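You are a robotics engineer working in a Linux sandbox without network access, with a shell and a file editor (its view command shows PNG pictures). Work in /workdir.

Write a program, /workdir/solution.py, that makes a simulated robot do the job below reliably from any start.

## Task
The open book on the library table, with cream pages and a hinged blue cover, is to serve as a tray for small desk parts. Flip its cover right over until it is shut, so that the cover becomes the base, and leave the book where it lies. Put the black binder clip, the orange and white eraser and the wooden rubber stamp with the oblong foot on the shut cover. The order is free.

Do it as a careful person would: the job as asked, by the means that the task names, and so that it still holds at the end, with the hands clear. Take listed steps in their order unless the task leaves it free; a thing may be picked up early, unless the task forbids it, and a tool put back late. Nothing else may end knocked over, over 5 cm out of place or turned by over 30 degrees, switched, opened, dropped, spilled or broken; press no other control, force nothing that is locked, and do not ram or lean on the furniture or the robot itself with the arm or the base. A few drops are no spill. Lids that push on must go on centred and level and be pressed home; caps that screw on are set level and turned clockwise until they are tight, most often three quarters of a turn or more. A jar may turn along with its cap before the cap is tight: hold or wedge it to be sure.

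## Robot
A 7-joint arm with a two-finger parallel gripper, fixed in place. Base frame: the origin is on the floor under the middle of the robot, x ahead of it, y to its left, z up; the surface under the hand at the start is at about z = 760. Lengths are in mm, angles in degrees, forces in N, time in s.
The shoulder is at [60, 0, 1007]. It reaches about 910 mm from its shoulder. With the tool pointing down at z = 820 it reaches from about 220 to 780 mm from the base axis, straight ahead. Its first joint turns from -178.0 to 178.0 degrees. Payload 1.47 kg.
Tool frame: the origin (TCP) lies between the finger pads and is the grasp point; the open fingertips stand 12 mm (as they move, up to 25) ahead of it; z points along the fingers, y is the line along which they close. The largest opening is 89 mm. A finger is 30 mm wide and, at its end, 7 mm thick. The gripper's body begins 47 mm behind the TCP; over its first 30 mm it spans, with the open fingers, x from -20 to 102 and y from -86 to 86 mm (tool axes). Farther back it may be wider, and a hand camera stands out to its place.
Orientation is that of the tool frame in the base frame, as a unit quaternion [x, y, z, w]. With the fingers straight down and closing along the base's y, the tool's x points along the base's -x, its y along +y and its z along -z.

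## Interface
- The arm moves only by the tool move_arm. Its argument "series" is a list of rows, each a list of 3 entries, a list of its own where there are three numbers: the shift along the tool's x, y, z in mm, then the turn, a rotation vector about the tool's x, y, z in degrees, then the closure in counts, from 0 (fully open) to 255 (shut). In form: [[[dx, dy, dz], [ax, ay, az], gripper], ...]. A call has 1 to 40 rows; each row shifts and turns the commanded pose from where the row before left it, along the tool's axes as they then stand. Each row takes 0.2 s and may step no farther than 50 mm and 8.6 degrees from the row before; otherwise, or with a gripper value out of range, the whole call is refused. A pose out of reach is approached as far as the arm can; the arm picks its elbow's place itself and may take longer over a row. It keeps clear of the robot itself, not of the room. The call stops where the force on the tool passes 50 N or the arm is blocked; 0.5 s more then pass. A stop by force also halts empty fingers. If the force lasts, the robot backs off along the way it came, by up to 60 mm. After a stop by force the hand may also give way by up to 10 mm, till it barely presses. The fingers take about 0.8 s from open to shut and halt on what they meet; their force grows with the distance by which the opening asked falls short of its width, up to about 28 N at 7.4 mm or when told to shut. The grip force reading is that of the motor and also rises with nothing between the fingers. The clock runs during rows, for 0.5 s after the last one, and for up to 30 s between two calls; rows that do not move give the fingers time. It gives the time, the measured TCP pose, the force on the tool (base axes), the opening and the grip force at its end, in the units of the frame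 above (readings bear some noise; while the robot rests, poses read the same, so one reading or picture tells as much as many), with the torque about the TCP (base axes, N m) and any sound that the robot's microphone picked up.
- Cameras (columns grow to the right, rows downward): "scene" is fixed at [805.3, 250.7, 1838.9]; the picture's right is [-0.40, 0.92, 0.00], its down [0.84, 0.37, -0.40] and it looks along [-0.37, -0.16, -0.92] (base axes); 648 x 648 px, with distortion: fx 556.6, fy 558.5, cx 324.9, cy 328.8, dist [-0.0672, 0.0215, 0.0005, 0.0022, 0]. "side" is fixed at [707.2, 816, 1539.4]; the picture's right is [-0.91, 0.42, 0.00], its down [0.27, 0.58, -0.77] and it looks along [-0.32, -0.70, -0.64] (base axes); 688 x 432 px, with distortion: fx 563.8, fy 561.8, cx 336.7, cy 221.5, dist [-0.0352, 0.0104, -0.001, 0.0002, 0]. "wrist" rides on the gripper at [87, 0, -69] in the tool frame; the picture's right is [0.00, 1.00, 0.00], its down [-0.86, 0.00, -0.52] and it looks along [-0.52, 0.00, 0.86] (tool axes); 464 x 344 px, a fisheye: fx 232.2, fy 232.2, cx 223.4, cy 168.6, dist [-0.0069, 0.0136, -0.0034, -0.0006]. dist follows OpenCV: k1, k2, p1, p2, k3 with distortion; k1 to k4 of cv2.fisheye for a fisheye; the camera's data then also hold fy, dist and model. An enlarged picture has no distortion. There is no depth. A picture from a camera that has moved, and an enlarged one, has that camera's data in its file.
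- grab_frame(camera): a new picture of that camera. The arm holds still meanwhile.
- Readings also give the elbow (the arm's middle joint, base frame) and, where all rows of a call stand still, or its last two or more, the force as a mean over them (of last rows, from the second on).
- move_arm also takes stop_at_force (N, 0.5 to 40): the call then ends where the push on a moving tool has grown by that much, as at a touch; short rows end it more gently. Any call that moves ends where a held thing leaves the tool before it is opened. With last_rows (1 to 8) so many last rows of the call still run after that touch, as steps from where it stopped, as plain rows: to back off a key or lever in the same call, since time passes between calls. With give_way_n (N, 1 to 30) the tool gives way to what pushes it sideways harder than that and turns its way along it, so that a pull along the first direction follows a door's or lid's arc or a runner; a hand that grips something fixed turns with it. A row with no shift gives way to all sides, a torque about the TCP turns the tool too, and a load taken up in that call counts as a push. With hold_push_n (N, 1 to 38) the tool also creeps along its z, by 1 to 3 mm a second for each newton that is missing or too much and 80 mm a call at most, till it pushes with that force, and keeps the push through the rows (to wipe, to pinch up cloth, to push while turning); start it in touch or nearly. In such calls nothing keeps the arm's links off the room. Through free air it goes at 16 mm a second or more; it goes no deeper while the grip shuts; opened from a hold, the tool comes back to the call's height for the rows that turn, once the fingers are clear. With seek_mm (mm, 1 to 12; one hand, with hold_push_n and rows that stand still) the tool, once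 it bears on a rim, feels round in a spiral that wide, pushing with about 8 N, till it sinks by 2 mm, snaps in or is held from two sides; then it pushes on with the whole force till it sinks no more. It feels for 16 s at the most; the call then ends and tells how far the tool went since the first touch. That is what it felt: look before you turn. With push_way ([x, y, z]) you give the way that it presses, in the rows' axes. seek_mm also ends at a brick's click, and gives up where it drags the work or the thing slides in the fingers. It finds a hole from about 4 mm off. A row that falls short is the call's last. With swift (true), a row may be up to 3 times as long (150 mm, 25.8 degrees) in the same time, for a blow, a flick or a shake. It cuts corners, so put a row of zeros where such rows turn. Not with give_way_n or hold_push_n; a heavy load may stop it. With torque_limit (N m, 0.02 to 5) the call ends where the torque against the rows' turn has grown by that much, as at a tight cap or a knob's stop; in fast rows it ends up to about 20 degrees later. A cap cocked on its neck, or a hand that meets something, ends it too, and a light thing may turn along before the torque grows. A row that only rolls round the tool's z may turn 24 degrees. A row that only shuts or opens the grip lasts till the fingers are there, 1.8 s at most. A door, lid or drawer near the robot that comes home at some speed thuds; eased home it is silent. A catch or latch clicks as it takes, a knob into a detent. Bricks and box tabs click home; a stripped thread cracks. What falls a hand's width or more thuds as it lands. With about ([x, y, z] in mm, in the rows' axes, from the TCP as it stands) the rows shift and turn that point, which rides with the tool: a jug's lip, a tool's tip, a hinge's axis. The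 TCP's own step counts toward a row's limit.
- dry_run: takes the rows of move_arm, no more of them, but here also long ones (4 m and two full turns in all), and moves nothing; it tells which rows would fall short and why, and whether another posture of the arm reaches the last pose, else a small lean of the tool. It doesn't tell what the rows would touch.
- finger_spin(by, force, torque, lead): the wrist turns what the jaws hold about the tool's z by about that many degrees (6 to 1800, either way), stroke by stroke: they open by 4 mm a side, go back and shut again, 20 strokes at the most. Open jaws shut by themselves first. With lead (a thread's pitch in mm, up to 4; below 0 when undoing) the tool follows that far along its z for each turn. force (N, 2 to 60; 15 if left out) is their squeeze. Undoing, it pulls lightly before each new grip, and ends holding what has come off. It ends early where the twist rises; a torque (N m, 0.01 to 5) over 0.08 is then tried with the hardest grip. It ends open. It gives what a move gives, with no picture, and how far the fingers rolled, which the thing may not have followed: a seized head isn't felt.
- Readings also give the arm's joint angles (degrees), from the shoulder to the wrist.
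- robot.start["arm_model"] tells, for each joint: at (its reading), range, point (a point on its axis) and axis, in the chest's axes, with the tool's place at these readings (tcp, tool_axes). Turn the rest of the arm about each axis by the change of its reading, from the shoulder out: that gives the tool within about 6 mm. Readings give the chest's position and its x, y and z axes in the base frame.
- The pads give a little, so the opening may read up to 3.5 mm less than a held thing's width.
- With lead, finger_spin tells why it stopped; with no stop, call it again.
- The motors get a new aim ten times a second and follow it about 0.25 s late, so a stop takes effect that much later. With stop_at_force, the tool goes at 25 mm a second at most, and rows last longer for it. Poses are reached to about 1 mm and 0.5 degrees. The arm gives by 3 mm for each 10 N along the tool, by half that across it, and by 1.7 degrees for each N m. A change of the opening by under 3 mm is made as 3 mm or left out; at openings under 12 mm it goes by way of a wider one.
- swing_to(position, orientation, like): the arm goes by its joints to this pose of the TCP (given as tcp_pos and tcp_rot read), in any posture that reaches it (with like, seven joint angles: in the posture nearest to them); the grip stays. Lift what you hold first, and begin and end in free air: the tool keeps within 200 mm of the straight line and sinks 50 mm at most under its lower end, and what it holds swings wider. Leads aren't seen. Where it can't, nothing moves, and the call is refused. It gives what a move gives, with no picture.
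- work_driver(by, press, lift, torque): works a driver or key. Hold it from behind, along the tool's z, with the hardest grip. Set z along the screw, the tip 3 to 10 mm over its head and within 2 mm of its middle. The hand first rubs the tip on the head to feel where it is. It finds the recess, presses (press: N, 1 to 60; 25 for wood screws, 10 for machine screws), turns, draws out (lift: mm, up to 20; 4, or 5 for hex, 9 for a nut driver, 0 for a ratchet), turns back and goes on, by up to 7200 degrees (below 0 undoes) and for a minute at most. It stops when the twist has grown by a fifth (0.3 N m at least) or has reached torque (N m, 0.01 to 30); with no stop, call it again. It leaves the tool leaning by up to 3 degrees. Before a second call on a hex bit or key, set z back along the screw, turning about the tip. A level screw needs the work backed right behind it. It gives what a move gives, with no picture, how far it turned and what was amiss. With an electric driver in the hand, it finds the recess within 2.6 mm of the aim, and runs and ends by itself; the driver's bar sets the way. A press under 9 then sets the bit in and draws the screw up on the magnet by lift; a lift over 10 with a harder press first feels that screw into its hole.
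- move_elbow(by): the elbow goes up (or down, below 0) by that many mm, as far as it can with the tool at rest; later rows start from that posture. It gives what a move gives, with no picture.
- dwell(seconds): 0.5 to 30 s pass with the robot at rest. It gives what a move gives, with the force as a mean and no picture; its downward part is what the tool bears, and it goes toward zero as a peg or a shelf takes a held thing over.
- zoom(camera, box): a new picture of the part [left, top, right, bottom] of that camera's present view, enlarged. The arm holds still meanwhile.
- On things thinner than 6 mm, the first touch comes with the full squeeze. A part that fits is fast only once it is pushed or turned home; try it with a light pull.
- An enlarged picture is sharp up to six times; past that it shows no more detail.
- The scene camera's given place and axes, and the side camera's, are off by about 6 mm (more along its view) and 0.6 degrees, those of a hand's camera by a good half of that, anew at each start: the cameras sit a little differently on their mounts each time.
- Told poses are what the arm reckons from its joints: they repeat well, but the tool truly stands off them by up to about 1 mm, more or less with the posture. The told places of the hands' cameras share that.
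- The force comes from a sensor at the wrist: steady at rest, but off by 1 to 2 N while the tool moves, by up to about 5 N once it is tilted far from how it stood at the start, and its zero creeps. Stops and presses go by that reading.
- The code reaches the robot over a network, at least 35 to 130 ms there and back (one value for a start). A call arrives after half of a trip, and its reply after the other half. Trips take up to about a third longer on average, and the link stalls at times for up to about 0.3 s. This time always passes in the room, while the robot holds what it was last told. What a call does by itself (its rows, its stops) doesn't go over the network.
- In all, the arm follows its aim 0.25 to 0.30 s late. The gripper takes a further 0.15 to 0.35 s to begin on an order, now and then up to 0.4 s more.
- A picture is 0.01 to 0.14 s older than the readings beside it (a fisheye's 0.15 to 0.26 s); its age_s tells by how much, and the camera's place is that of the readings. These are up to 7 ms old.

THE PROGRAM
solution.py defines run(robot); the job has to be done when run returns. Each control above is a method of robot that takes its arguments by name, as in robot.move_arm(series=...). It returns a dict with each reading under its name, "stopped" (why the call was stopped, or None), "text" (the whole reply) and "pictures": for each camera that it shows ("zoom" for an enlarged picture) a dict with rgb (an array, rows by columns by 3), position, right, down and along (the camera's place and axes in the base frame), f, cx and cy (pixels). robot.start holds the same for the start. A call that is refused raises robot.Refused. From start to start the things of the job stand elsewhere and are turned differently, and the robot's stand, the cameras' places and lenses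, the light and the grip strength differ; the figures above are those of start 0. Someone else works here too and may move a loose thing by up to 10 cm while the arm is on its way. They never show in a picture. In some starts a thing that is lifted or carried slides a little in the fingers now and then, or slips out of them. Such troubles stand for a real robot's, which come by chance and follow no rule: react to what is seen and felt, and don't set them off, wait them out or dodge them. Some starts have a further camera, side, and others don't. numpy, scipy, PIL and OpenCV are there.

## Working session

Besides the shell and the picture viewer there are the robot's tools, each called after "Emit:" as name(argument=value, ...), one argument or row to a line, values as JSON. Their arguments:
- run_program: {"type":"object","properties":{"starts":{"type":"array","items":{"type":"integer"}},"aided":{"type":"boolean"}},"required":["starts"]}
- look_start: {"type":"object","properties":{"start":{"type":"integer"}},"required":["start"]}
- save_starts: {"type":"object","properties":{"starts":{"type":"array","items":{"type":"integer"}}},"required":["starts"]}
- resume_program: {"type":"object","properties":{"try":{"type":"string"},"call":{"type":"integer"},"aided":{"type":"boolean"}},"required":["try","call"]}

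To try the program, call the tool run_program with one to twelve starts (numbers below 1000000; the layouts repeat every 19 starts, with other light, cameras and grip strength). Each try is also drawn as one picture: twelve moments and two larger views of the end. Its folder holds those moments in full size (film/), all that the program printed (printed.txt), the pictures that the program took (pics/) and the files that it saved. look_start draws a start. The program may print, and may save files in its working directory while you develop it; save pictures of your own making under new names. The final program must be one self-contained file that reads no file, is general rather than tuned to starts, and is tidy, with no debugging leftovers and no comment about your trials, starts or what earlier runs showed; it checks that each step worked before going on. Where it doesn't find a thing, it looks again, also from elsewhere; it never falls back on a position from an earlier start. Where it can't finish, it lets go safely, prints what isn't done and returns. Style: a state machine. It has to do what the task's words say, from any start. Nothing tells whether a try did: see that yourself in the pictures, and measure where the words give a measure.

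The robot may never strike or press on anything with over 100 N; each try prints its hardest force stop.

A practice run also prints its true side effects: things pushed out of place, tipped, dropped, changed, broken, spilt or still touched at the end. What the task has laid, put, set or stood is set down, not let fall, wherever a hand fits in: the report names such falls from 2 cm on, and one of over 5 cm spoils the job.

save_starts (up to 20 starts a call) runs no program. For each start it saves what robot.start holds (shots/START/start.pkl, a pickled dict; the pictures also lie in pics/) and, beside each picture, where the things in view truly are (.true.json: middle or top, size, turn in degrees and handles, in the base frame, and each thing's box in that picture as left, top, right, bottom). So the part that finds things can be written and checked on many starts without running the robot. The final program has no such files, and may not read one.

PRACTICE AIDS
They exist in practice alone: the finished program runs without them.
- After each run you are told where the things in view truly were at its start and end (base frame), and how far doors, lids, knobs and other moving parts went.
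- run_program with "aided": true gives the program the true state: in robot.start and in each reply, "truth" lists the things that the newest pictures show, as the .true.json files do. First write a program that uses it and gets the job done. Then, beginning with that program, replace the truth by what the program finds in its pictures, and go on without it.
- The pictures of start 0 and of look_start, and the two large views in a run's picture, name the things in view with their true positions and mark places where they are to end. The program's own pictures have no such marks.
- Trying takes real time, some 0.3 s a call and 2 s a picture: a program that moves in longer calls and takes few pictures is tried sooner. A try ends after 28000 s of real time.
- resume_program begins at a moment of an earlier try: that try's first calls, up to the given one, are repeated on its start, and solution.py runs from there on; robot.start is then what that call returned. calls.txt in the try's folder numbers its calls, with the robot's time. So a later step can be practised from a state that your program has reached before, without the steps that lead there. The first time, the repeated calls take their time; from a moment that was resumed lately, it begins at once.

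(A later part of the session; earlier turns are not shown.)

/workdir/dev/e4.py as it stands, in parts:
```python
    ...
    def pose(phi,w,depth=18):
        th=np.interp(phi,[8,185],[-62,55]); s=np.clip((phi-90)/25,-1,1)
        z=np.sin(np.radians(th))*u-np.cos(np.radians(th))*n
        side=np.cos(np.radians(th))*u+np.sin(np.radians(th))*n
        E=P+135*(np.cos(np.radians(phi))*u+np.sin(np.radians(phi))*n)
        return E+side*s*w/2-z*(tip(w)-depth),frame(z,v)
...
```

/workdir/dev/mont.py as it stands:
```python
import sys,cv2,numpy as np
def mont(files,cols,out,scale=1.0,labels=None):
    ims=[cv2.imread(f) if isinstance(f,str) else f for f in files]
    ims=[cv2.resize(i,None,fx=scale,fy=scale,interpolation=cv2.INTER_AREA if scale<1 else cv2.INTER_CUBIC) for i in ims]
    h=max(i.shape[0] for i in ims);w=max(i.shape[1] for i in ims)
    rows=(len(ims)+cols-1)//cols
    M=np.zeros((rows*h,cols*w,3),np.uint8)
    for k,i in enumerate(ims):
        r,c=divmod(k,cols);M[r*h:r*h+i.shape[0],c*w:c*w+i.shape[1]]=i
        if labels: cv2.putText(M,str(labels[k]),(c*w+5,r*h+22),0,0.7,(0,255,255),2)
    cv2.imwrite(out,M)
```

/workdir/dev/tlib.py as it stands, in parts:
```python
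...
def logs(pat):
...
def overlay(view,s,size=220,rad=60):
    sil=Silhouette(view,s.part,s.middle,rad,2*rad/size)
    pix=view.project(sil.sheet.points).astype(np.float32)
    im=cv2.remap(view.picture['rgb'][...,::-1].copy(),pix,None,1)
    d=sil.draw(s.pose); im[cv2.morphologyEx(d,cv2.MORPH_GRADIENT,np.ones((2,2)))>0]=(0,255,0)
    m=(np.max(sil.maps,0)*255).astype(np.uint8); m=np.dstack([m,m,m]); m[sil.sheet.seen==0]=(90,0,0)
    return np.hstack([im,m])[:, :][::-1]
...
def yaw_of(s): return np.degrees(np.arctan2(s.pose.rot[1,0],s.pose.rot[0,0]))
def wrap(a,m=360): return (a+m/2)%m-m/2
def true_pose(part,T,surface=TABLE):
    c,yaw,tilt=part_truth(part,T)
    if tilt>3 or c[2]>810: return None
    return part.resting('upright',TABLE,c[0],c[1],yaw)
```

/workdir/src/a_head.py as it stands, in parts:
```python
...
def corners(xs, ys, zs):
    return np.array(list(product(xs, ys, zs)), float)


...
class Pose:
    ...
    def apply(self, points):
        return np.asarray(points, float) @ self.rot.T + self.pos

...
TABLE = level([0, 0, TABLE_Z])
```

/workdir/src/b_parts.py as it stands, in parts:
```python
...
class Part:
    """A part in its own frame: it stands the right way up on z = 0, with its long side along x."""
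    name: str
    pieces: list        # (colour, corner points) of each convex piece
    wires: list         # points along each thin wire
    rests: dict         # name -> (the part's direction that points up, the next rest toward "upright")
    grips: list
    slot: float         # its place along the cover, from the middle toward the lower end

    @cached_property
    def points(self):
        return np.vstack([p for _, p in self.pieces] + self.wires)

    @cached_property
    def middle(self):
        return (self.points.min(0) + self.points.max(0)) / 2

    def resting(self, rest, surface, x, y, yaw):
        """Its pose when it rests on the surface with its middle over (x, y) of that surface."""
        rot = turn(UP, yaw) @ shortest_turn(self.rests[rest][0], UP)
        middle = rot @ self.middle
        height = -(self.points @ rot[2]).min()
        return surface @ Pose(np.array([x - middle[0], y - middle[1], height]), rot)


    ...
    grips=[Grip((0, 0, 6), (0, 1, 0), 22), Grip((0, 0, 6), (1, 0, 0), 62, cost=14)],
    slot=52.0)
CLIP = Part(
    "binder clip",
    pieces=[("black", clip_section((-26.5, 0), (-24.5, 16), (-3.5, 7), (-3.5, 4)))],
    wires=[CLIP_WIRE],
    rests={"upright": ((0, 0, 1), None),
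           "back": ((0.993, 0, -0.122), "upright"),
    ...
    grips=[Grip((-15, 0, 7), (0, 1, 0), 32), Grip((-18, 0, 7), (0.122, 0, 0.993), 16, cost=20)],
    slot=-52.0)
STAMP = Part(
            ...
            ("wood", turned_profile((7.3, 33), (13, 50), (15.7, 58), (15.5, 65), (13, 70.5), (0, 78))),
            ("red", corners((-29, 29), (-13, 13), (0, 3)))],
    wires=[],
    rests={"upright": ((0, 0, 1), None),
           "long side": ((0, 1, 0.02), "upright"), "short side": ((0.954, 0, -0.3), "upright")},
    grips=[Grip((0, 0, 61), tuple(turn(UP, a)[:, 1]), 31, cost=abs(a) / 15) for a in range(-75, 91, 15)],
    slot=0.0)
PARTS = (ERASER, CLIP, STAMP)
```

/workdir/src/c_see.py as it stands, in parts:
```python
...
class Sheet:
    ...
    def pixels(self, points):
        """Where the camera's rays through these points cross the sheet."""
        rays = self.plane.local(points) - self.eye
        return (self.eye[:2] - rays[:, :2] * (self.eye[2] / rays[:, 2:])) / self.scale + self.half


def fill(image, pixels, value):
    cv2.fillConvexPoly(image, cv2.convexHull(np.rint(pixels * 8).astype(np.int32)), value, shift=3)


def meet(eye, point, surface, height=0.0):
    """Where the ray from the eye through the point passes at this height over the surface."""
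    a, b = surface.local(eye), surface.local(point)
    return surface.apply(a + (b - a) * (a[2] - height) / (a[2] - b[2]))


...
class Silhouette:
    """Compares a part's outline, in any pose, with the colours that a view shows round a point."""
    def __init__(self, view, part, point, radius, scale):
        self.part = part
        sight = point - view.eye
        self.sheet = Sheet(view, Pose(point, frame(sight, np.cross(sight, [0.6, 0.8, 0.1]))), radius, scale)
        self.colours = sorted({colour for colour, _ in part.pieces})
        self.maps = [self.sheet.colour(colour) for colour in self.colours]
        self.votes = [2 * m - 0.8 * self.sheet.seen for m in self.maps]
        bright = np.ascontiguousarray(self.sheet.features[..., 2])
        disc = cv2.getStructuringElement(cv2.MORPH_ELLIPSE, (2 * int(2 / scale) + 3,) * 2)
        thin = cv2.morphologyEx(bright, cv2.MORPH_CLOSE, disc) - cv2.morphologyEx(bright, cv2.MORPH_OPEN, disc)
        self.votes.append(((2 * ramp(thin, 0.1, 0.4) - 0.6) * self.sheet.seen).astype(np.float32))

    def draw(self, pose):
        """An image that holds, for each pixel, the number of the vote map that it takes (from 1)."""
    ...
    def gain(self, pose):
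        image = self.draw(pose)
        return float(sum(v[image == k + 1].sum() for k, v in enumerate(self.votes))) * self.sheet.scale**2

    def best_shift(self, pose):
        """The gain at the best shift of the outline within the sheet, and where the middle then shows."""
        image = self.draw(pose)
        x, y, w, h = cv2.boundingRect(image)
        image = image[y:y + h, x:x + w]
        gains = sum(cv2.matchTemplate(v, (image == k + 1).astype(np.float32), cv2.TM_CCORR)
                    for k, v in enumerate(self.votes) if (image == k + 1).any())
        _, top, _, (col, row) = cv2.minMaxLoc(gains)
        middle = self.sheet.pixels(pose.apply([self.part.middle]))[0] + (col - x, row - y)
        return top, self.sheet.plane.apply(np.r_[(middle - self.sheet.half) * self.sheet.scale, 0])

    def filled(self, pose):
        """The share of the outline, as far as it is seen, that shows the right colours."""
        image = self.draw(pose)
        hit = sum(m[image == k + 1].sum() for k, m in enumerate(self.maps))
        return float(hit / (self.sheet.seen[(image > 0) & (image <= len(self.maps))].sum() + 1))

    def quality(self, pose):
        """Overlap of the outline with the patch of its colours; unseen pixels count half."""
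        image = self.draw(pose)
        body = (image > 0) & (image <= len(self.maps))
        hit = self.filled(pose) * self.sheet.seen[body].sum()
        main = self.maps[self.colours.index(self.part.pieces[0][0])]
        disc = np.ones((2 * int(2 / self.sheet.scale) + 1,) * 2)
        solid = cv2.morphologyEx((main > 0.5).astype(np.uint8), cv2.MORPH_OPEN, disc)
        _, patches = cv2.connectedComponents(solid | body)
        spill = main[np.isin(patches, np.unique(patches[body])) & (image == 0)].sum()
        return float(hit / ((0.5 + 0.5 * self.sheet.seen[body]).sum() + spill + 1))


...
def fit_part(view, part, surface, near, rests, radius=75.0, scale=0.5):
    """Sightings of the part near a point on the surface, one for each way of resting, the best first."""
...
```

View /workdir/pics/c3_b.png

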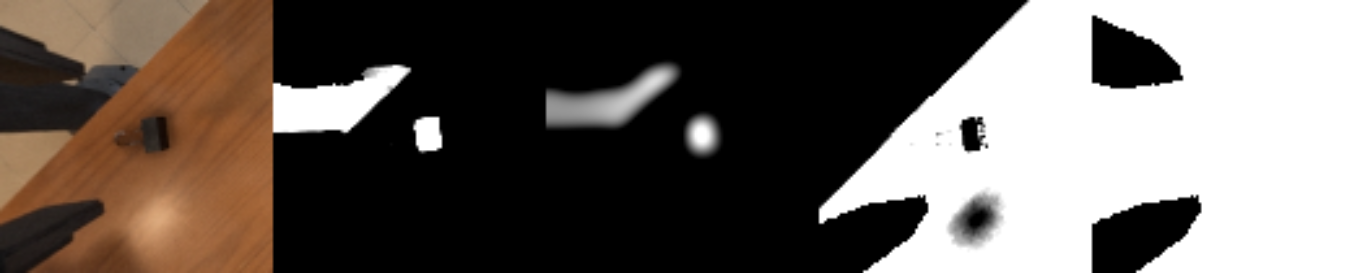

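View /workdir/pics/c3_c.png

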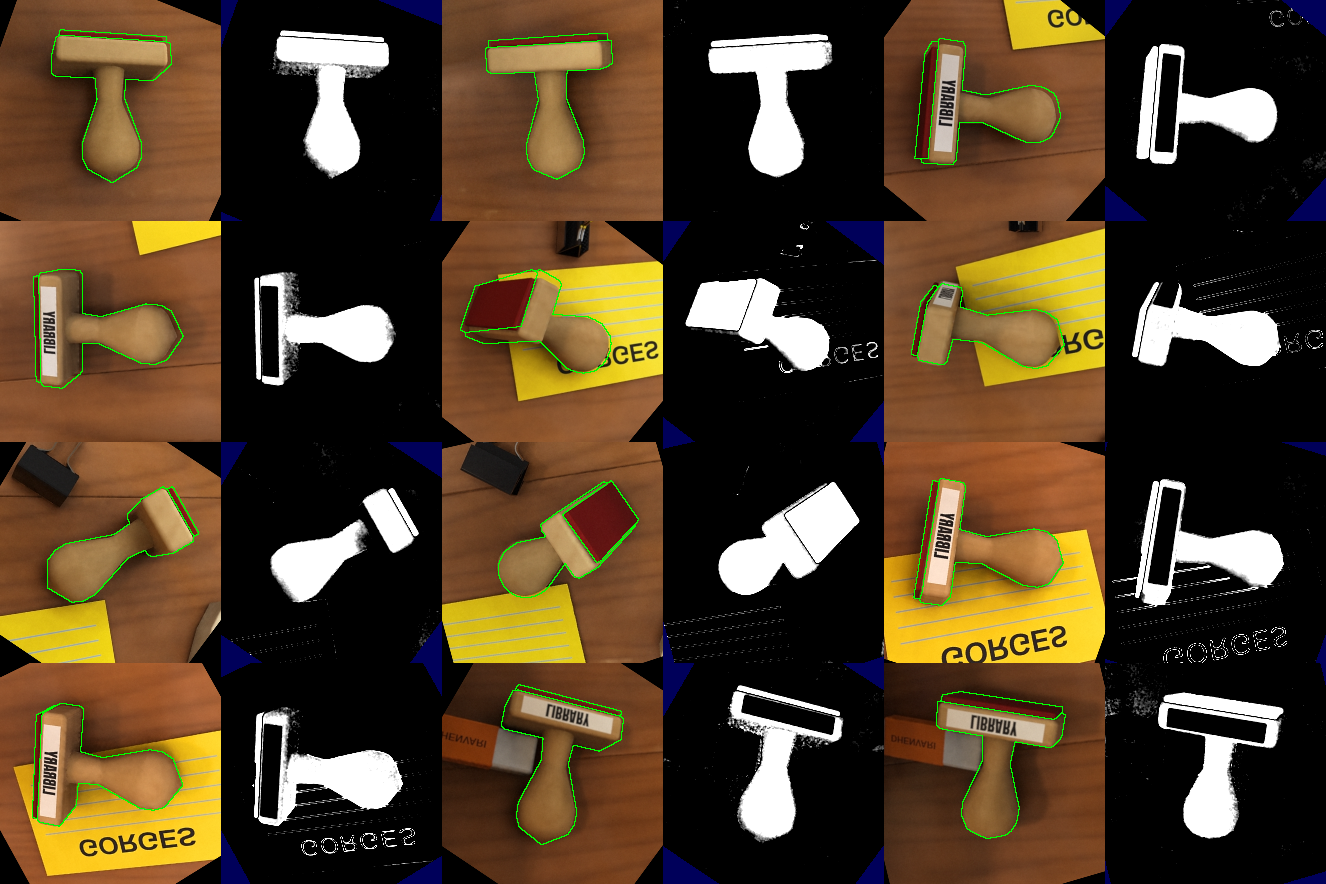

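```bash
cd /workdir && python - <<'E'
import re
def sub(f,a,b):
    s=open(f).read(); assert s.count(a)==1,(f,a,s.count(a)); open(f,'w').write(s.replace(a,b))
B='src/b_parts.py'; C='src/c_see.py'; F='src/f_robot.py'; G='src/g_job.py'
sub(B,'''    slot: float         # its place along the cover, from the middle toward the lower end
''','''    slot: float         # its place along the cover, from the middle toward the lower end
    fussiness: float    # how much it counts against a fit that its colour runs on past its outline
''')
sub(B,'    slot=52.0)','    slot=52.0, fussiness=1.0)')
sub(B,'    slot=-52.0)','    slot=-52.0, fussiness=1.0)')
sub(B,'    slot=0.0)','    slot=0.0, fussiness=4.0)')
sub(B,'''            ("red", corners((-29, 29), (-13, 13), (0, 3)))],''','''            ("red", corners((-29, 29), (-13, 13), (0, 3))),
            ("white", corners((-26, 26), [15], (5, 15)))],''')
sub(B,'''           "long side": ((0, 1, 0.02), "upright"), "short side": ((0.954, 0, -0.3), "upright")},''','''           "label up": ((0, 1, 0.02), "upright"), "label down": ((0, -1, 0.02), "upright"),
           "short side": ((0.954, 0, -0.3), "upright")},''')
sub(C,'''        """The gain at the best shift of the outline within the sheet, and where the middle then shows."""''','''        """The gain with the outline shifted to its best place near by, and where the middle then shows."""''')
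sub(C,'''        _, top, _, (col, row) = cv2.minMaxLoc(gains)
        middle = self.sheet.pixels(pose.apply([self.part.middle]))[0] + (col - x, row - y)
''','''        corner = self.sheet.pixels(pose.apply([self.part.middle]))[0] - (x, y)
        near_by = cv2.circle(np.zeros(gains.shape, np.uint8), np.rint(self.sheet.half - corner).astype(int).tolist(),
                             int(30 / self.sheet.scale), 1, -1)
        _, top, _, place = cv2.minMaxLoc(gains, near_by)
        middle = corner + place
''')
sub(C,"sum() + spill + 1))","sum() + self.part.fussiness * spill + 1))")
E
cd dev; python t14.py '/workdir/runs/01[0-4]_*/log.pkl'; cat t3.py; cat t9.py
```

```text
noref /workdir/runs/013_start4/log.pkl shut_cover
eraser true upright 82 q [0.21 0.76 0.9  0.94 0.95] fill [0.49 0.76 0.92 0.97 0.97] spill [0.   0.   0.02 0.04 0.61]
eraser DECOY upright 2 q [0.17 0.2  0.31 0.42 0.45] fill [0.17 0.2  0.29 0.38 0.4 ] spill [0.   0.02 0.08 0.14 0.16]
binder clip true upright 72 q [0.62 0.82 0.9  0.93 0.95] fill [0.63 0.86 0.91 0.98 1.  ] spill [0.   0.   0.01 0.11 0.49]
binder clip true fallen 11 q [0.74 0.76 0.84 0.89 0.93] fill [0.77 0.77 0.84 0.93 0.94] spill [0.   0.   0.01 0.05 0.07]
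binder clip DECOY upright 36 q [0.14 0.15 0.18 0.66 0.93] fill [0.73 0.93 0.99 1.   1.  ] spill [0.   0.24 3.95 5.11 5.55]
binder clip DECOY fallen 1 q [0.43 0.43 0.43 0.43 0.43] fill [0.71 0.71 0.71 0.71 0.71] spill [0.54 0.54 0.54 0.54 0.54]
rubber stamp true upright 39 q [0.55 0.78 0.94 0.96 0.97] fill [0.55 0.78 0.95 0.98 0.99] spill [0.   0.   0.   0.01 0.01]
rubber stamp true fallen 17 q [0.72 0.75 0.82 0.88 0.92] fill [0.72 0.75 0.84 0.9  0.93] spill [0.   0.   0.   0.01 0.01]
rubber stamp DECOY upright 20 q [0.5  0.5  0.54 0.58 0.58] fill [0.79 0.8  0.83 0.86 0.86] spill [0.12 0.12 0.14 0.15 0.16]
rubber stamp DECOY fallen 1 q [0.54 0.54 0.54 0.54 0.54] fill [0.56 0.56 0.56 0.56 0.56] spill [0.37 0.37 0.37 0.37 0.37]
from tlib import *
ims=[];lab=[]
for k,s,T in starts():
    out=[]
    for cam in sys.argv[1:]:
        pic=s['pictures'][cam]; ref=table_colour(pic['rgb']); v=View(pic,ref); t0=time.time()
        t=cover_truth(T)
        sc,g=match_cover(v,OPEN_PATTERN,[level([500,100,z]) for z in (790,850,910)],550)
        out.append(f'cover {sc:.2f} {np.round(t.local(g.pos))} {angle_between(g.rot[:,0],t.rot[:,0]):.0f} {time.time()-t0:.1f}s')
        for part in PARTS:
            c,yaw,_=part_truth(part,T)
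            f=spot_part(v,part,TABLE,['upright'],np.array([500,0,760.]),600)
            out.append(part.name[:6]+' '+' '.join(f'{x.quality:.2f}/{np.linalg.norm((x.middle-c)[:2]):.0f}' for x in f[:3]))
    print(k,' | '.join(out),f'{time.time()-t0:.1f}s')
from tlib import *
ims=[]
for d,tag,mk,T in logs('/workdir/runs/00[5-7]*/log.pkl'):
    if tag not in('end zoom','shut zoom') or 'book cover' not in T or T['book cover']['now']>90: continue
    v=mk(); t=cover_truth(T); t0=time.time()
    rough,shut=find_cover(v,t.pos,200); q,c=fit_cover(v,'cover',rough); tin=find_tin(v,c); out=[]
    for part in PARTS:
        s=part_on_cover(v,part,c); tr=part_truth(part,T); on=tr is not None and tr[0][2]>860
        out.append(f"{part.name[:4]} {'ON' if on else '--'} "+(f'{s.rest[:4]} {s.quality:.2f} {np.linalg.norm((s.middle-tr[0])[:2]) if tr else -1:.0f}' if s else ''))
        if s and tag=='end zoom': ims.append(overlay(v,s,180,55))
    print(d,tag[:4],shut,round(q,2),tin and (np.round(t.local(tin[0])),round(tin[1])),' | '.join(out),f'{time.time()-t0:.1f}')
mont(ims,3,'m.png')
```

```bash
cd /workdir/dev && python - <<'E'
import pickle
out=pickle.load(open('t14.pkl','rb'))
for o in out:
    if 'grip' not in o[9] and ((o[1] and o[4]<0.72) or (not o[1] and o[4]>0.4 and 'start11' not in o[8])): print(o[0],o[1],o[2],o[3],*[round(float(x),2) for x in o[4:8]],o[8],o[9])
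E
python t3.py scene | cut -c1-220 & python t3.py side > /tmp/side.txt; wait; cut -c1-220 /tmp/side.txt
```

```text
rubber stamp False upright 89 0.54 0.56 0.37 1.0 010_start21 far rubber stamp zoom
binder clip False left end 173 0.43 0.71 0.54 0.88 010_start22 far binder clip zoom
rubber stamp True label up 89 0.72 0.72 0.0 1.0 010_start22 hover rubber stamp zoom
eraser True sleeve end 0 0.21 0.49 0.61 1.0 010_start23 far eraser zoom
binder clip False upright 0 0.93 0.94 0.01 1.0 013_start4 find_part binder clip zoom
binder clip False upright 0 0.93 0.93 0.01 1.0 014_start10 find_part binder clip zoom
0 cover 0.92 [ 20.   4. -33.] 3 0.3s | eraser 0.81/1 0.13/868 | binder 0.72/31 0.44/339 0.41/244 | rubber 0.84/3 0.84/3 0.44/273 0.7s
1 cover 0.94 [  7.  -7. -32.] 3 0.3s | eraser 0.74/11 | binder 0.78/9 0.41/304 0.31/330 | rubber 0.88/10 0.50/365 0.42/185 0.6s
2 cover 0.94 [  9.   7. -35.] 3 0.3s | eraser 0.81/8 0.08/146 | binder 0.79/9 0.42/316 0.33/621 | rubber 0.93/8 0.51/84 0.09/406 0.6s
3 cover 0.90 [ 71. -30. -85.] 3 0.3s | eraser 0.81/13 | binder 0.69/34 0.40/316 0.21/564 | rubber 0.85/13 0.48/175 0.43/520 0.6s
4 cover 0.92 [ 29.   6. -33.] 3 0.3s | eraser 0.76/9 0.21/969 0.15/955 | binder 0.78/34 0.44/203 0.40/188 | rubber 0.88/4 0.58/76 0.11/483 0.6s
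5 cover 0.91 [ 19.  10. -35.] 3 0.3s | eraser 0.82/3 | binder 0.73/27 0.40/366 0.39/333 | rubber 0.88/7 0.48/160 0.45/572 0.6s
6 cover 0.90 [ 33. -48. -84.] 3 0.3s | eraser 0.77/14 | binder 0.75/13 0.41/402 0.29/385 | rubber 0.79/20 0.34/464 0.34/465 0.6s
7 cover 0.94 [ 11. -33. -88.] 3 0.3s | eraser 0.76/8 0.08/635 | binder 0.70/37 0.40/403 0.39/247 | rubber 0.84/7 0.84/7 0.49/258 0.6s
8 cover 0.94 [  8.   0. -33.] 3 0.3s | eraser 0.80/7 | binder 0.78/8 0.39/365 0.38/524 | rubber 0.79/5 0.78/5 0.45/297 0.6s
9 cover 0.92 [  8.  -0. -33.] 3 0.3s | eraser 0.80/6 0.03/429 | binder 0.69/22 0.41/286 0.22/844 | rubber 0.83/7 0.42/256 0.35/320 0.6s
10 cover 0.94 [ 12.  -2. -33.] 3 0.3s | eraser 0.73/9 0.19/343 0.09/354 | binder 0.75/8 0.40/395 0.24/487 | rubber 0.83/4 0.82/5 0.56/134 0.7s
11 cover 0.94 [-10. -18. -31.] 3 0.3s | eraser 0.86/15 | binder 0.75/12 0.27/374 0.20/169 | rubber 0.89/13 0.87/14 0.45/370 0.6s
12 cover 0.93 [ 33. -33. -87.] 3 0.3s | eraser 0.85/4 | binder 0.67/655 0.52/399 0.45/201 | rubber 0.92/2 0.39/362 0.11/205 0.6s
13 cover 0.94 [  1.  -0. -34.] 3 0.3s | eraser 0.79/4 | binder 0.75/9 0.65/401 0.28/375 | rubber 0.83/3 0.83/3 0.50/271 0.6s
14 cover 0.93 [ -2.  -4. -33.] 3 0.3s | eraser 0.73/8 | binder 0.77/33 0.37/325 0.28/599 | rubber 0.78/3 0.78/3 0.36/208 0.6s
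15 cover 0.92 [-11. -46. -86.] 3 0.3s | eraser 0.79/6 0.31/346 | binder 0.75/37 0.37/359 0.26/567 | rubber 0.75/9 0.75/8 0.75/9 0.7s
16 cover 0.93 [ 12.  -4. -32.] 3 0.3s | eraser 0.82/3 0.05/579 | binder 0.76/30 0.47/387 0.46/360 | rubber 0.80/3 0.27/360 0.09/120 0.6s
17 cover 0.91 [ 18.  18. -36.] 3 0.3s | eraser 0.77/15 0.08/229 | binder 0.80/13 0.40/323 0.36/167 | rubber 0.90/15 0.52/312 0.11/188 0.6s
18 cover 0.93 [ -6.  -0. -34.] 3 0.3s | eraser 0.79/7 | binder 0.82/37 0.46/616 0.33/224 | rubber 0.79/12 0.78/13 0.41/242 0.6s
0 cover 0.82 [-2. -8. 29.] 3 0.3s | eraser 0.75/5 0.38/540 0.30/676 | binder 0.83/5 0.35/272 0.29/273 | rubber 0.52/10 0.52/7 0.28/278 0.7s
1 cover 0.86 [ 71.  -0. -30.] 3 0.3s | eraser 0.67/12 | binder 0.71/10 0.38/326 0.33/491 | rubber 0.58/15 0.58/15 0.42/364 0.6s
2 cover 0.77 [-19. -12.  29.] 3 0.3s | eraser 0.77/8 0.27/508 0.27/650 | binder 0.72/10 0.57/354 0.31/449 | rubber 0.84/7 0.83/6 0.38/103 0.7s
3 cover 0.84 [-16.   5.  26.] 3 0.3s | eraser 0.75/11 | binder 0.75/15 0.43/319 0.41/327 | rubber 0.80/14 0.80/14 0.52/190 0.6s
4 cover 0.82 [-46. -47. -88.] 3 0.3s | eraser 0.62/22 0.30/642 0.25/632 | binder 0.41/21 0.36/252 0.25/201 | rubber 0.55/25 0.54/26 0.33/86 0.7s
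5 cover 0.87 [134. -37. -80.] 3 0.3s | eraser 0.68/9 0.24/844 0.24/842 | binder 0.53/5 0.39/395 0.37/406 | rubber 0.83/10 0.48/151 0.40/676 0.7s
6 cover 0.80 [-23.   4.  26.] 3 0.3s | eraser 0.76/15 0.38/623 0.35/606 | binder 0.79/17 0.56/698 0.40/653 | rubber 0.80/18 0.79/19 0.78/18 0.6s
7 cover 0.88 [113. -37. -81.] 3 0.3s | eraser 0.70/3 0.10/1008 0.09/1029 | binder 0.68/30 0.40/401 0.37/293 | rubber 0.83/3 0.58/249 0.36/613 0.7s
8 cover 0.76 [-7. -5. 28.] 3 0.3s | eraser 0.72/7 | binder 0.86/40 0.24/545 0.22/476 | rubber 0.49/13 0.48/14 0.48/13 0.6s
9 cover 0.86 [117. -48. -79.] 3 0.3s | eraser 0.78/6 | binder 0.73/27 0.42/325 0.35/406 | rubber 0.74/6 0.73/7 0.37/270 0.6s
10 cover 0.82 [ 79.   0. -30.] 3 0.3s | eraser 0.75/7 0.31/582 0.19/557 | binder 0.73/10 0.32/372 0.29/325 | rubber 0.81/6 0.80/7 0.41/121 0.7s
11 cover 0.78 [-10. -16.  30.] 3 0.3s | eraser 0.74/3 0.28/630 0.28/643 | binder 0.82/2 0.41/509 0.27/327 | rubber 0.75/2 0.74/1 0.39/157 0.7s
12 cover 0.81 [-30.  -1.  26.] 3 0.3s | eraser 0.79/4 | binder 0.55/397 0.53/631 0.35/333 | rubber 0.59/6 0.59/5 0.59/7 0.6s
13 cover 0.82 [ 86.  -8. -28.] 3 0.3s | eraser 0.65/3 0.33/407 0.06/537 | binder 0.75/2 0.35/406 0.28/488 | rubber 0.80/3 0.80/3 0.49/264 0.7s
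14 cover 0.86 [-9.  5. 26.] 3 0.3s | eraser 0.66/10 0.13/834 0.11/1002 | binder 0.74/14 0.74/330 0.49/420 | rubber 0.75/13 0.75/12 0.39/221 0.7s
15 cover 0.87 [102. -26. -84.] 3 0.3s | eraser 0.79/8 | binder 0.64/37 0.45/334 0.36/308 | rubber 0.82/8 0.32/415 0.32/414 0.6s
16 cover 0.88 [-28. -43. -88.] 3 0.3s | eraser 0.80/5 | binder 0.77/31 0.36/383 0.29/365 | rubber 0.38/357 0.26/324 0.23/4 0.6s
17 cover 0.78 [ 4.  5. 27.] 9 0.3s | eraser 0.67/8 | binder 0.85/3 0.34/356 0.27/360 | rubber 0.77/7 0.77/6 0.37/312 0.6s
18 cover 0.85 [-13.   1.  27.] 3 0.3s | eraser 0.78/9 0.42/514 0.42/544 | binder 0.81/4 0.46/307 0.44/276 | rubber 0.78/7 0.78/7 0.78/7 0.7s
```

```bash
cd /workdir/dev && cat > t15.py <<'E'
from tlib import *
for pat in ('013_start4','014_start10'):
  for d,tag,mk,T in logs(f'/workdir/runs/{pat}/log.pkl'):
    if tag!='find_part binder clip zoom': continue
    v=mk(); h,w=v.seen.shape; t=T[CLIP.name]
    c=v.camera.apply([(w/2-v.picture['cx'])/v.picture['f'],(h/2-v.picture['cy'])/v.picture['f'],1]); near=meet(v.eye,c,TABLE,8)
    f=fit_part(v,CLIP,TABLE,near,['upright'],65)[0]
    print(d,(near-t['centre']).round(),(f.middle-t['centre']).round(),round(wrap(yaw_of(f)-t['yaw']-90)),round(f.quality,2),round(f.gain))
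E
python t15.py; sed -i 's/int(30 \/ self.sheet.scale)/int(38 \/ self.sheet.scale)/' ../src/c_see.py; python t15.py
```

```text
noref /workdir/runs/013_start4/log.pkl shut_cover
013_start4 [11. -2.  0.] [ 2. -2.  0.] 0 0.86 843
013_start4 [ 3. 44.  0.] [-5. 27.  0.] -180 0.93 828
014_start10 [43. -4.  0.] [30. -4.  0.] -178 0.93 795
014_start10 [7. 2. 0.] [ 1. -1.  0.] 2 0.91 865
014_start10 [7. 3. 0.] [ 2. -1.  0.] 0 0.89 881
014_start10 [6. 0. 0.] [ 1. -0.  0.] 2 0.91 904
014_start10 [6. 1. 0.] [ 0. -0.  0.] 2 0.91 881
014_start10 [5. 2. 0.] [ 1. -1.  0.] 2 0.91 885
014_start10 [ 7. -1.  0.] [ 2. -0.  0.] 2 0.89 871
014_start10 [6. 2. 0.] [ 2. -1.  0.] 0 0.9 883
014_start10 [ 6. -0.  0.] [ 1. -1.  0.] 2 0.92 914
014_start10 [ 6. -0.  0.] [ 1. -1.  0.] 0 0.91 891
noref /workdir/runs/013_start4/log.pkl shut_cover
013_start4 [11. -2.  0.] [ 2. -2.  0.] 0 0.86 843
013_start4 [ 3. 44.  0.] [ 2. -2.  0.] 0 0.92 1096
014_start10 [43. -4.  0.] [30. -4.  0.] -178 0.93 795
014_start10 [7. 2. 0.] [ 1. -1.  0.] 2 0.91 865
014_start10 [7. 3. 0.] [ 2. -1.  0.] 0 0.89 881
014_start10 [6. 0. 0.] [ 1. -0.  0.] 2 0.91 904
014_start10 [6. 1. 0.] [ 0. -0.  0.] 2 0.91 881
014_start10 [5. 2. 0.] [ 1. -1.  0.] 2 0.91 885
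014_start10 [ 7. -1.  0.] [ 2. -0.  0.] 2 0.89 871
014_start10 [6. 2. 0.] [ 2. -1.  0.] 0 0.9 883
014_start10 [ 6. -0.  0.] [ 1. -1.  0.] 2 0.92 914
014_start10 [ 6. -0.  0.] [ 1. -1.  0.] 0 0.91 891
```

```bash
cd /workdir && python - <<'E'
def sub(f,a,b):
    s=open(f).read(); assert s.count(a)==1,(f,a,s.count(a)); open(f,'w').write(s.replace(a,b))
C='src/c_see.py'
s=open(C).read()
i=s.index('    def best_shift'); j=s.index('    def filled')
s=s[:i]+'''    def best_shift(self, pose):
        """The score of the outline at its best shift, and where the part's middle then shows.

        The part's own colour in a ring round the outline counts against it.
        """
        image = self.draw(pose)
        around = cv2.dilate(image, disc(7 / self.sheet.scale)) > 0
        ring = around & (cv2.dilate(image, disc(2 / self.sheet.scale)) == 0)
        x, y, w, h = cv2.boundingRect(around.astype(np.uint8))
        layers = [(v, image == k + 1) for k, v in enumerate(self.votes)] + [(-self.main, ring)]
        scores = sum(cv2.matchTemplate(v, mask[y:y + h, x:x + w].astype(np.float32), cv2.TM_CCORR)
                     for v, mask in layers if mask.any())
        _, top, _, (col, row) = cv2.minMaxLoc(scores)
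        middle = self.sheet.pixels(pose.apply([self.part.middle]))[0] + (col - x, row - y)
        return top, self.sheet.plane.apply(np.r_[(middle - self.sheet.half) * self.sheet.scale, 0])

'''+s[j:]
open(C,'w').write(s)
sub(C,'''        self.votes = [2 * m''','''        self.main = self.maps[self.colours.index(part.pieces[0][0])]
        self.votes = [2 * m''')
sub(C,'''        disc = cv2.getStructuringElement(cv2.MORPH_ELLIPSE, (2 * int(2 / scale) + 3,) * 2)
        thin = cv2.morphologyEx(bright, cv2.MORPH_CLOSE, disc) - cv2.morphologyEx(bright, cv2.MORPH_OPEN, disc)
''','''        wire = disc(2 / scale + 1)
        thin = cv2.morphologyEx(bright, cv2.MORPH_CLOSE, wire) - cv2.morphologyEx(bright, cv2.MORPH_OPEN, wire)
''')
sub(C,'''        main = self.maps[self.colours.index(self.part.pieces[0][0])]
        disc = np.ones((2 * int(2 / self.sheet.scale) + 1,) * 2)
        solid = cv2.morphologyEx((main > 0.5).astype(np.uint8), cv2.MORPH_OPEN, disc)
''','''        solid = cv2.morphologyEx((self.main > 0.5).astype(np.uint8), cv2.MORPH_OPEN, disc(2 / self.sheet.scale))
''')
sub(C,'spill = main[np.isin','spill = self.main[np.isin')
sub(C,'''def fill(image, pixels, value):''','''def disc(radius):
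    return cv2.getStructuringElement(cv2.MORPH_ELLIPSE, (2 * int(radius) + 1,) * 2)


def fill(image, pixels, value):''')
E
cd dev; python t15.py; python t14.py '/workdir/runs/01[0-4]_*/log.pkl' & python t3.py scene | cut -d'|' -f2- ; wait;  python - <<'E'
import pickle
out=pickle.load(open('t14.pkl','rb'))
for o in out:
    if 'grip' not in o[9] and ((o[1] and o[4]<0.72) or (not o[1] and o[4]>0.4 and 'start11' not in o[8])): print(o[0],o[1],o[2],o[3],*[round(float(x),2) for x in o[4:8]],o[8],o[9])
E
```

```text
noref /workdir/runs/013_start4/log.pkl shut_cover
013_start4 [11. -2.  0.] [ 2. -2.  0.] 0 0.87 843
013_start4 [ 3. 44.  0.] [ 3. -2.  0.] 0 0.92 1091
014_start10 [43. -4.  0.] [ 1. -0.  0.] 0 0.91 1058
014_start10 [7. 2. 0.] [ 1. -1.  0.] 2 0.91 865
014_start10 [7. 3. 0.] [ 2. -1.  0.] 0 0.89 881
014_start10 [6. 0. 0.] [ 1. -0.  0.] 2 0.91 904
014_start10 [6. 1. 0.] [ 0. -0.  0.] 2 0.91 881
014_start10 [5. 2. 0.] [ 1. -1.  0.] 2 0.91 885
014_start10 [ 7. -1.  0.] [ 2. -0.  0.] 2 0.89 871
014_start10 [6. 2. 0.] [ 2. -1.  0.] 0 0.9 883
014_start10 [ 6. -0.  0.] [ 1. -1.  0.] 2 0.92 914
014_start10 [ 6. -0.  0.] [ 1. -1.  0.] 0 0.91 891
 eraser 0.81/1 0.14/897 | binder 0.72/31 0.43/339 0.41/245 | rubber 0.84/3 0.84/3 0.44/275 0.7s
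 eraser 0.74/11 | binder 0.78/9 0.41/304 0.31/305 | rubber 0.89/10 0.49/368 0.41/188 0.7s
 eraser 0.81/8 0.08/146 | binder 0.79/9 0.41/346 0.32/650 | rubber 0.93/8 0.49/84 0.09/402 0.7s
 eraser 0.81/13 | binder 0.69/34 0.39/290 0.21/480 | rubber 0.85/13 0.48/175 0.43/520 0.7s
 eraser 0.76/8 0.21/968 0.21/965 | binder 0.78/34 0.42/203 0.40/209 | rubber 0.88/5 0.58/76 0.11/480 0.7s
 eraser 0.81/2 | binder 0.73/27 0.39/393 0.38/334 | rubber 0.88/7 0.48/160 0.44/572 0.7s
 eraser 0.78/14 | binder 0.75/13 0.41/402 0.29/385 | rubber 0.79/20 0.34/463 0.34/463 0.7s
 eraser 0.76/6 0.08/636 | binder 0.70/37 0.40/400 0.39/250 | rubber 0.84/7 0.84/8 0.49/258 0.7s
 eraser 0.80/7 | binder 0.78/8 0.38/355 0.36/525 | rubber 0.79/5 0.78/6 0.45/296 0.7s
 eraser 0.80/6 0.00/441 | binder 0.69/22 0.41/286 0.22/822 | rubber 0.83/7 0.42/256 0.39/221 0.7s
 eraser 0.73/9 0.19/293 0.09/350 | binder 0.75/8 0.40/395 0.23/518 | rubber 0.83/4 0.83/4 0.56/134 0.8s
 eraser 0.86/15 | binder 0.75/12 0.26/372 0.19/195 | rubber 0.89/14 0.87/13 0.44/370 0.7s
 eraser 0.84/3 | binder 0.65/661 0.51/399 0.45/193 | rubber 0.92/2 0.39/362 0.11/198 0.7s
 eraser 0.78/4 | binder 0.75/9 0.63/402 0.28/366 | rubber 0.83/3 0.83/3 0.50/271 0.8s
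 eraser 0.73/8 | binder 0.77/33 0.37/321 0.28/596 | rubber 0.78/3 0.78/2 0.34/207 0.7s
 eraser 0.79/6 0.28/384 | binder 0.75/37 0.37/359 0.25/599 | rubber 0.76/8 0.75/8 0.74/8 0.8s
 eraser 0.82/4 0.05/579 | binder 0.76/30 0.47/384 0.47/356 | rubber 0.80/3 0.25/358 0.09/110 0.7s
 eraser 0.77/15 0.00/318 | binder 0.80/13 0.39/318 0.35/167 | rubber 0.90/15 0.52/311 0.11/199 0.7s
 eraser 0.79/7 | binder 0.82/37 0.45/616 0.32/213 | rubber 0.79/13 0.79/12 0.38/244 0.7s
noref /workdir/runs/013_start4/log.pkl shut_cover
eraser true upright 81 q [0.68 0.76 0.91 0.94 0.95] fill [0.67 0.76 0.92 0.97 0.97] spill [0.   0.   0.02 0.03 0.06]
eraser DECOY upright 3 q [0.17 0.2  0.31 0.42 0.44] fill [0.17 0.2  0.29 0.38 0.41] spill [0.   0.03 0.16 0.81 0.97]
binder clip true upright 73 q [0.6  0.83 0.9  0.93 0.95] fill [0.61 0.86 0.91 0.98 0.99] spill [0.   0.   0.01 0.09 0.49]
binder clip true fallen 11 q [0.73 0.76 0.84 0.88 0.93] fill [0.77 0.77 0.84 0.93 0.94] spill [0.   0.   0.01 0.05 0.07]
binder clip DECOY upright 35 q [0.14 0.16 0.18 0.63 0.78] fill [0.72 0.92 1.   1.   1.  ] spill [0.   0.43 3.65 4.37 4.66]
binder clip DECOY fallen 1 q [0.9 0.9 0.9 0.9 0.9] fill [0.97 0.97 0.97 0.97 0.97] spill [0.01 0.01 0.01 0.01 0.01]
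rubber stamp true upright 39 q [0.55 0.77 0.94 0.96 0.97] fill [0.55 0.78 0.95 0.98 0.99] spill [0.   0.   0.   0.01 0.01]
rubber stamp true fallen 17 q [0.72 0.75 0.81 0.88 0.92] fill [0.72 0.75 0.84 0.89 0.93] spill [0.   0.   0.   0.01 0.01]
rubber stamp DECOY upright 20 q [0.5  0.5  0.54 0.58 0.58] fill [0.79 0.8  0.83 0.86 0.86] spill [0.12 0.12 0.14 0.15 0.16]
rubber stamp DECOY fallen 1 q [0.54 0.54 0.54 0.54 0.54] fill [0.57 0.57 0.57 0.57 0.57] spill [0.36 0.36 0.36 0.36 0.36]
rubber stamp False upright 89 0.54 0.57 0.36 1.0 010_start21 far rubber stamp zoom
binder clip False back 173 0.9 0.97 0.01 0.88 010_start22 far binder clip zoom
rubber stamp True label up 89 0.72 0.72 0.0 1.0 010_start22 hover rubber stamp zoom
binder clip False upright 0 0.72 0.99 0.37 1.0 013_start8 aim binder clip zoom
```

```bash
cd /workdir/dev && cat > t15.py <<'E'
from tlib import *
ims=[]
for pat in ('013_start8','014_start8'):
  for d,tag,mk,T in logs(f'/workdir/runs/{pat}/log.pkl'):
    if tag!='aim binder clip zoom': continue
    v=mk(); h,w=v.seen.shape; t=T[CLIP.name]
    c=v.camera.apply([(w/2-v.picture['cx'])/v.picture['f'],(h/2-v.picture['cy'])/v.picture['f'],1]); near=meet(v.eye,c,TABLE,8)
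    F=fit_part(v,CLIP,TABLE,near,['upright'],65); f=F[0]
    print(d,(near-t['centre']).round(),(f.middle-t['centre']).round(),round(wrap(yaw_of(f)-t['yaw']-90)),round(f.quality,2),round(f.gain), round(Silhouette(v,CLIP,near,65,.5).gain(true_pose(CLIP,T))))
    ims.append(overlay(v,f))
cv2.imwrite('/workdir/pics/c3_c.png',np.vstack([np.hstack(ims[k:k+3]) for k in range(0,len(ims)//3*3,3)]))
E
python t15.py
```

```text
013_start8 [-22. -24.   0.] [-0. -1.  0.] -1 0.9 1109 1062
013_start8 [-22. -22.   0.] [ 0. -0.  0.] -1 0.9 1099 1078
013_start8 [-22. -22.   0.] [-0. -1.  0.] -1 0.84 1122 1096
013_start8 [4. 4. 0.] [-0. -1.  0.] -1 0.9 930 898
013_start8 [3. 5. 0.] [-0. -1.  0.] -1 0.92 939 911
013_start8 [3. 6. 0.] [-0. -1.  0.] -1 0.91 950 927
013_start8 [-22. -21.   0.] [-0. -0.  0.] -1 0.92 1095 1091
013_start8 [-21. -22.   0.] [-22. -23.   0.] 178 0.72 923 1109
013_start8 [4. 5. 0.] [-0. -0.  0.] -1 0.88 943 928
013_start8 [3. 6. 0.] [-0. -1.  0.] -1 0.83 965 945
014_start8 [-21. -23.   0.] [-0. -1.  0.] -1 0.84 1127 1104
```

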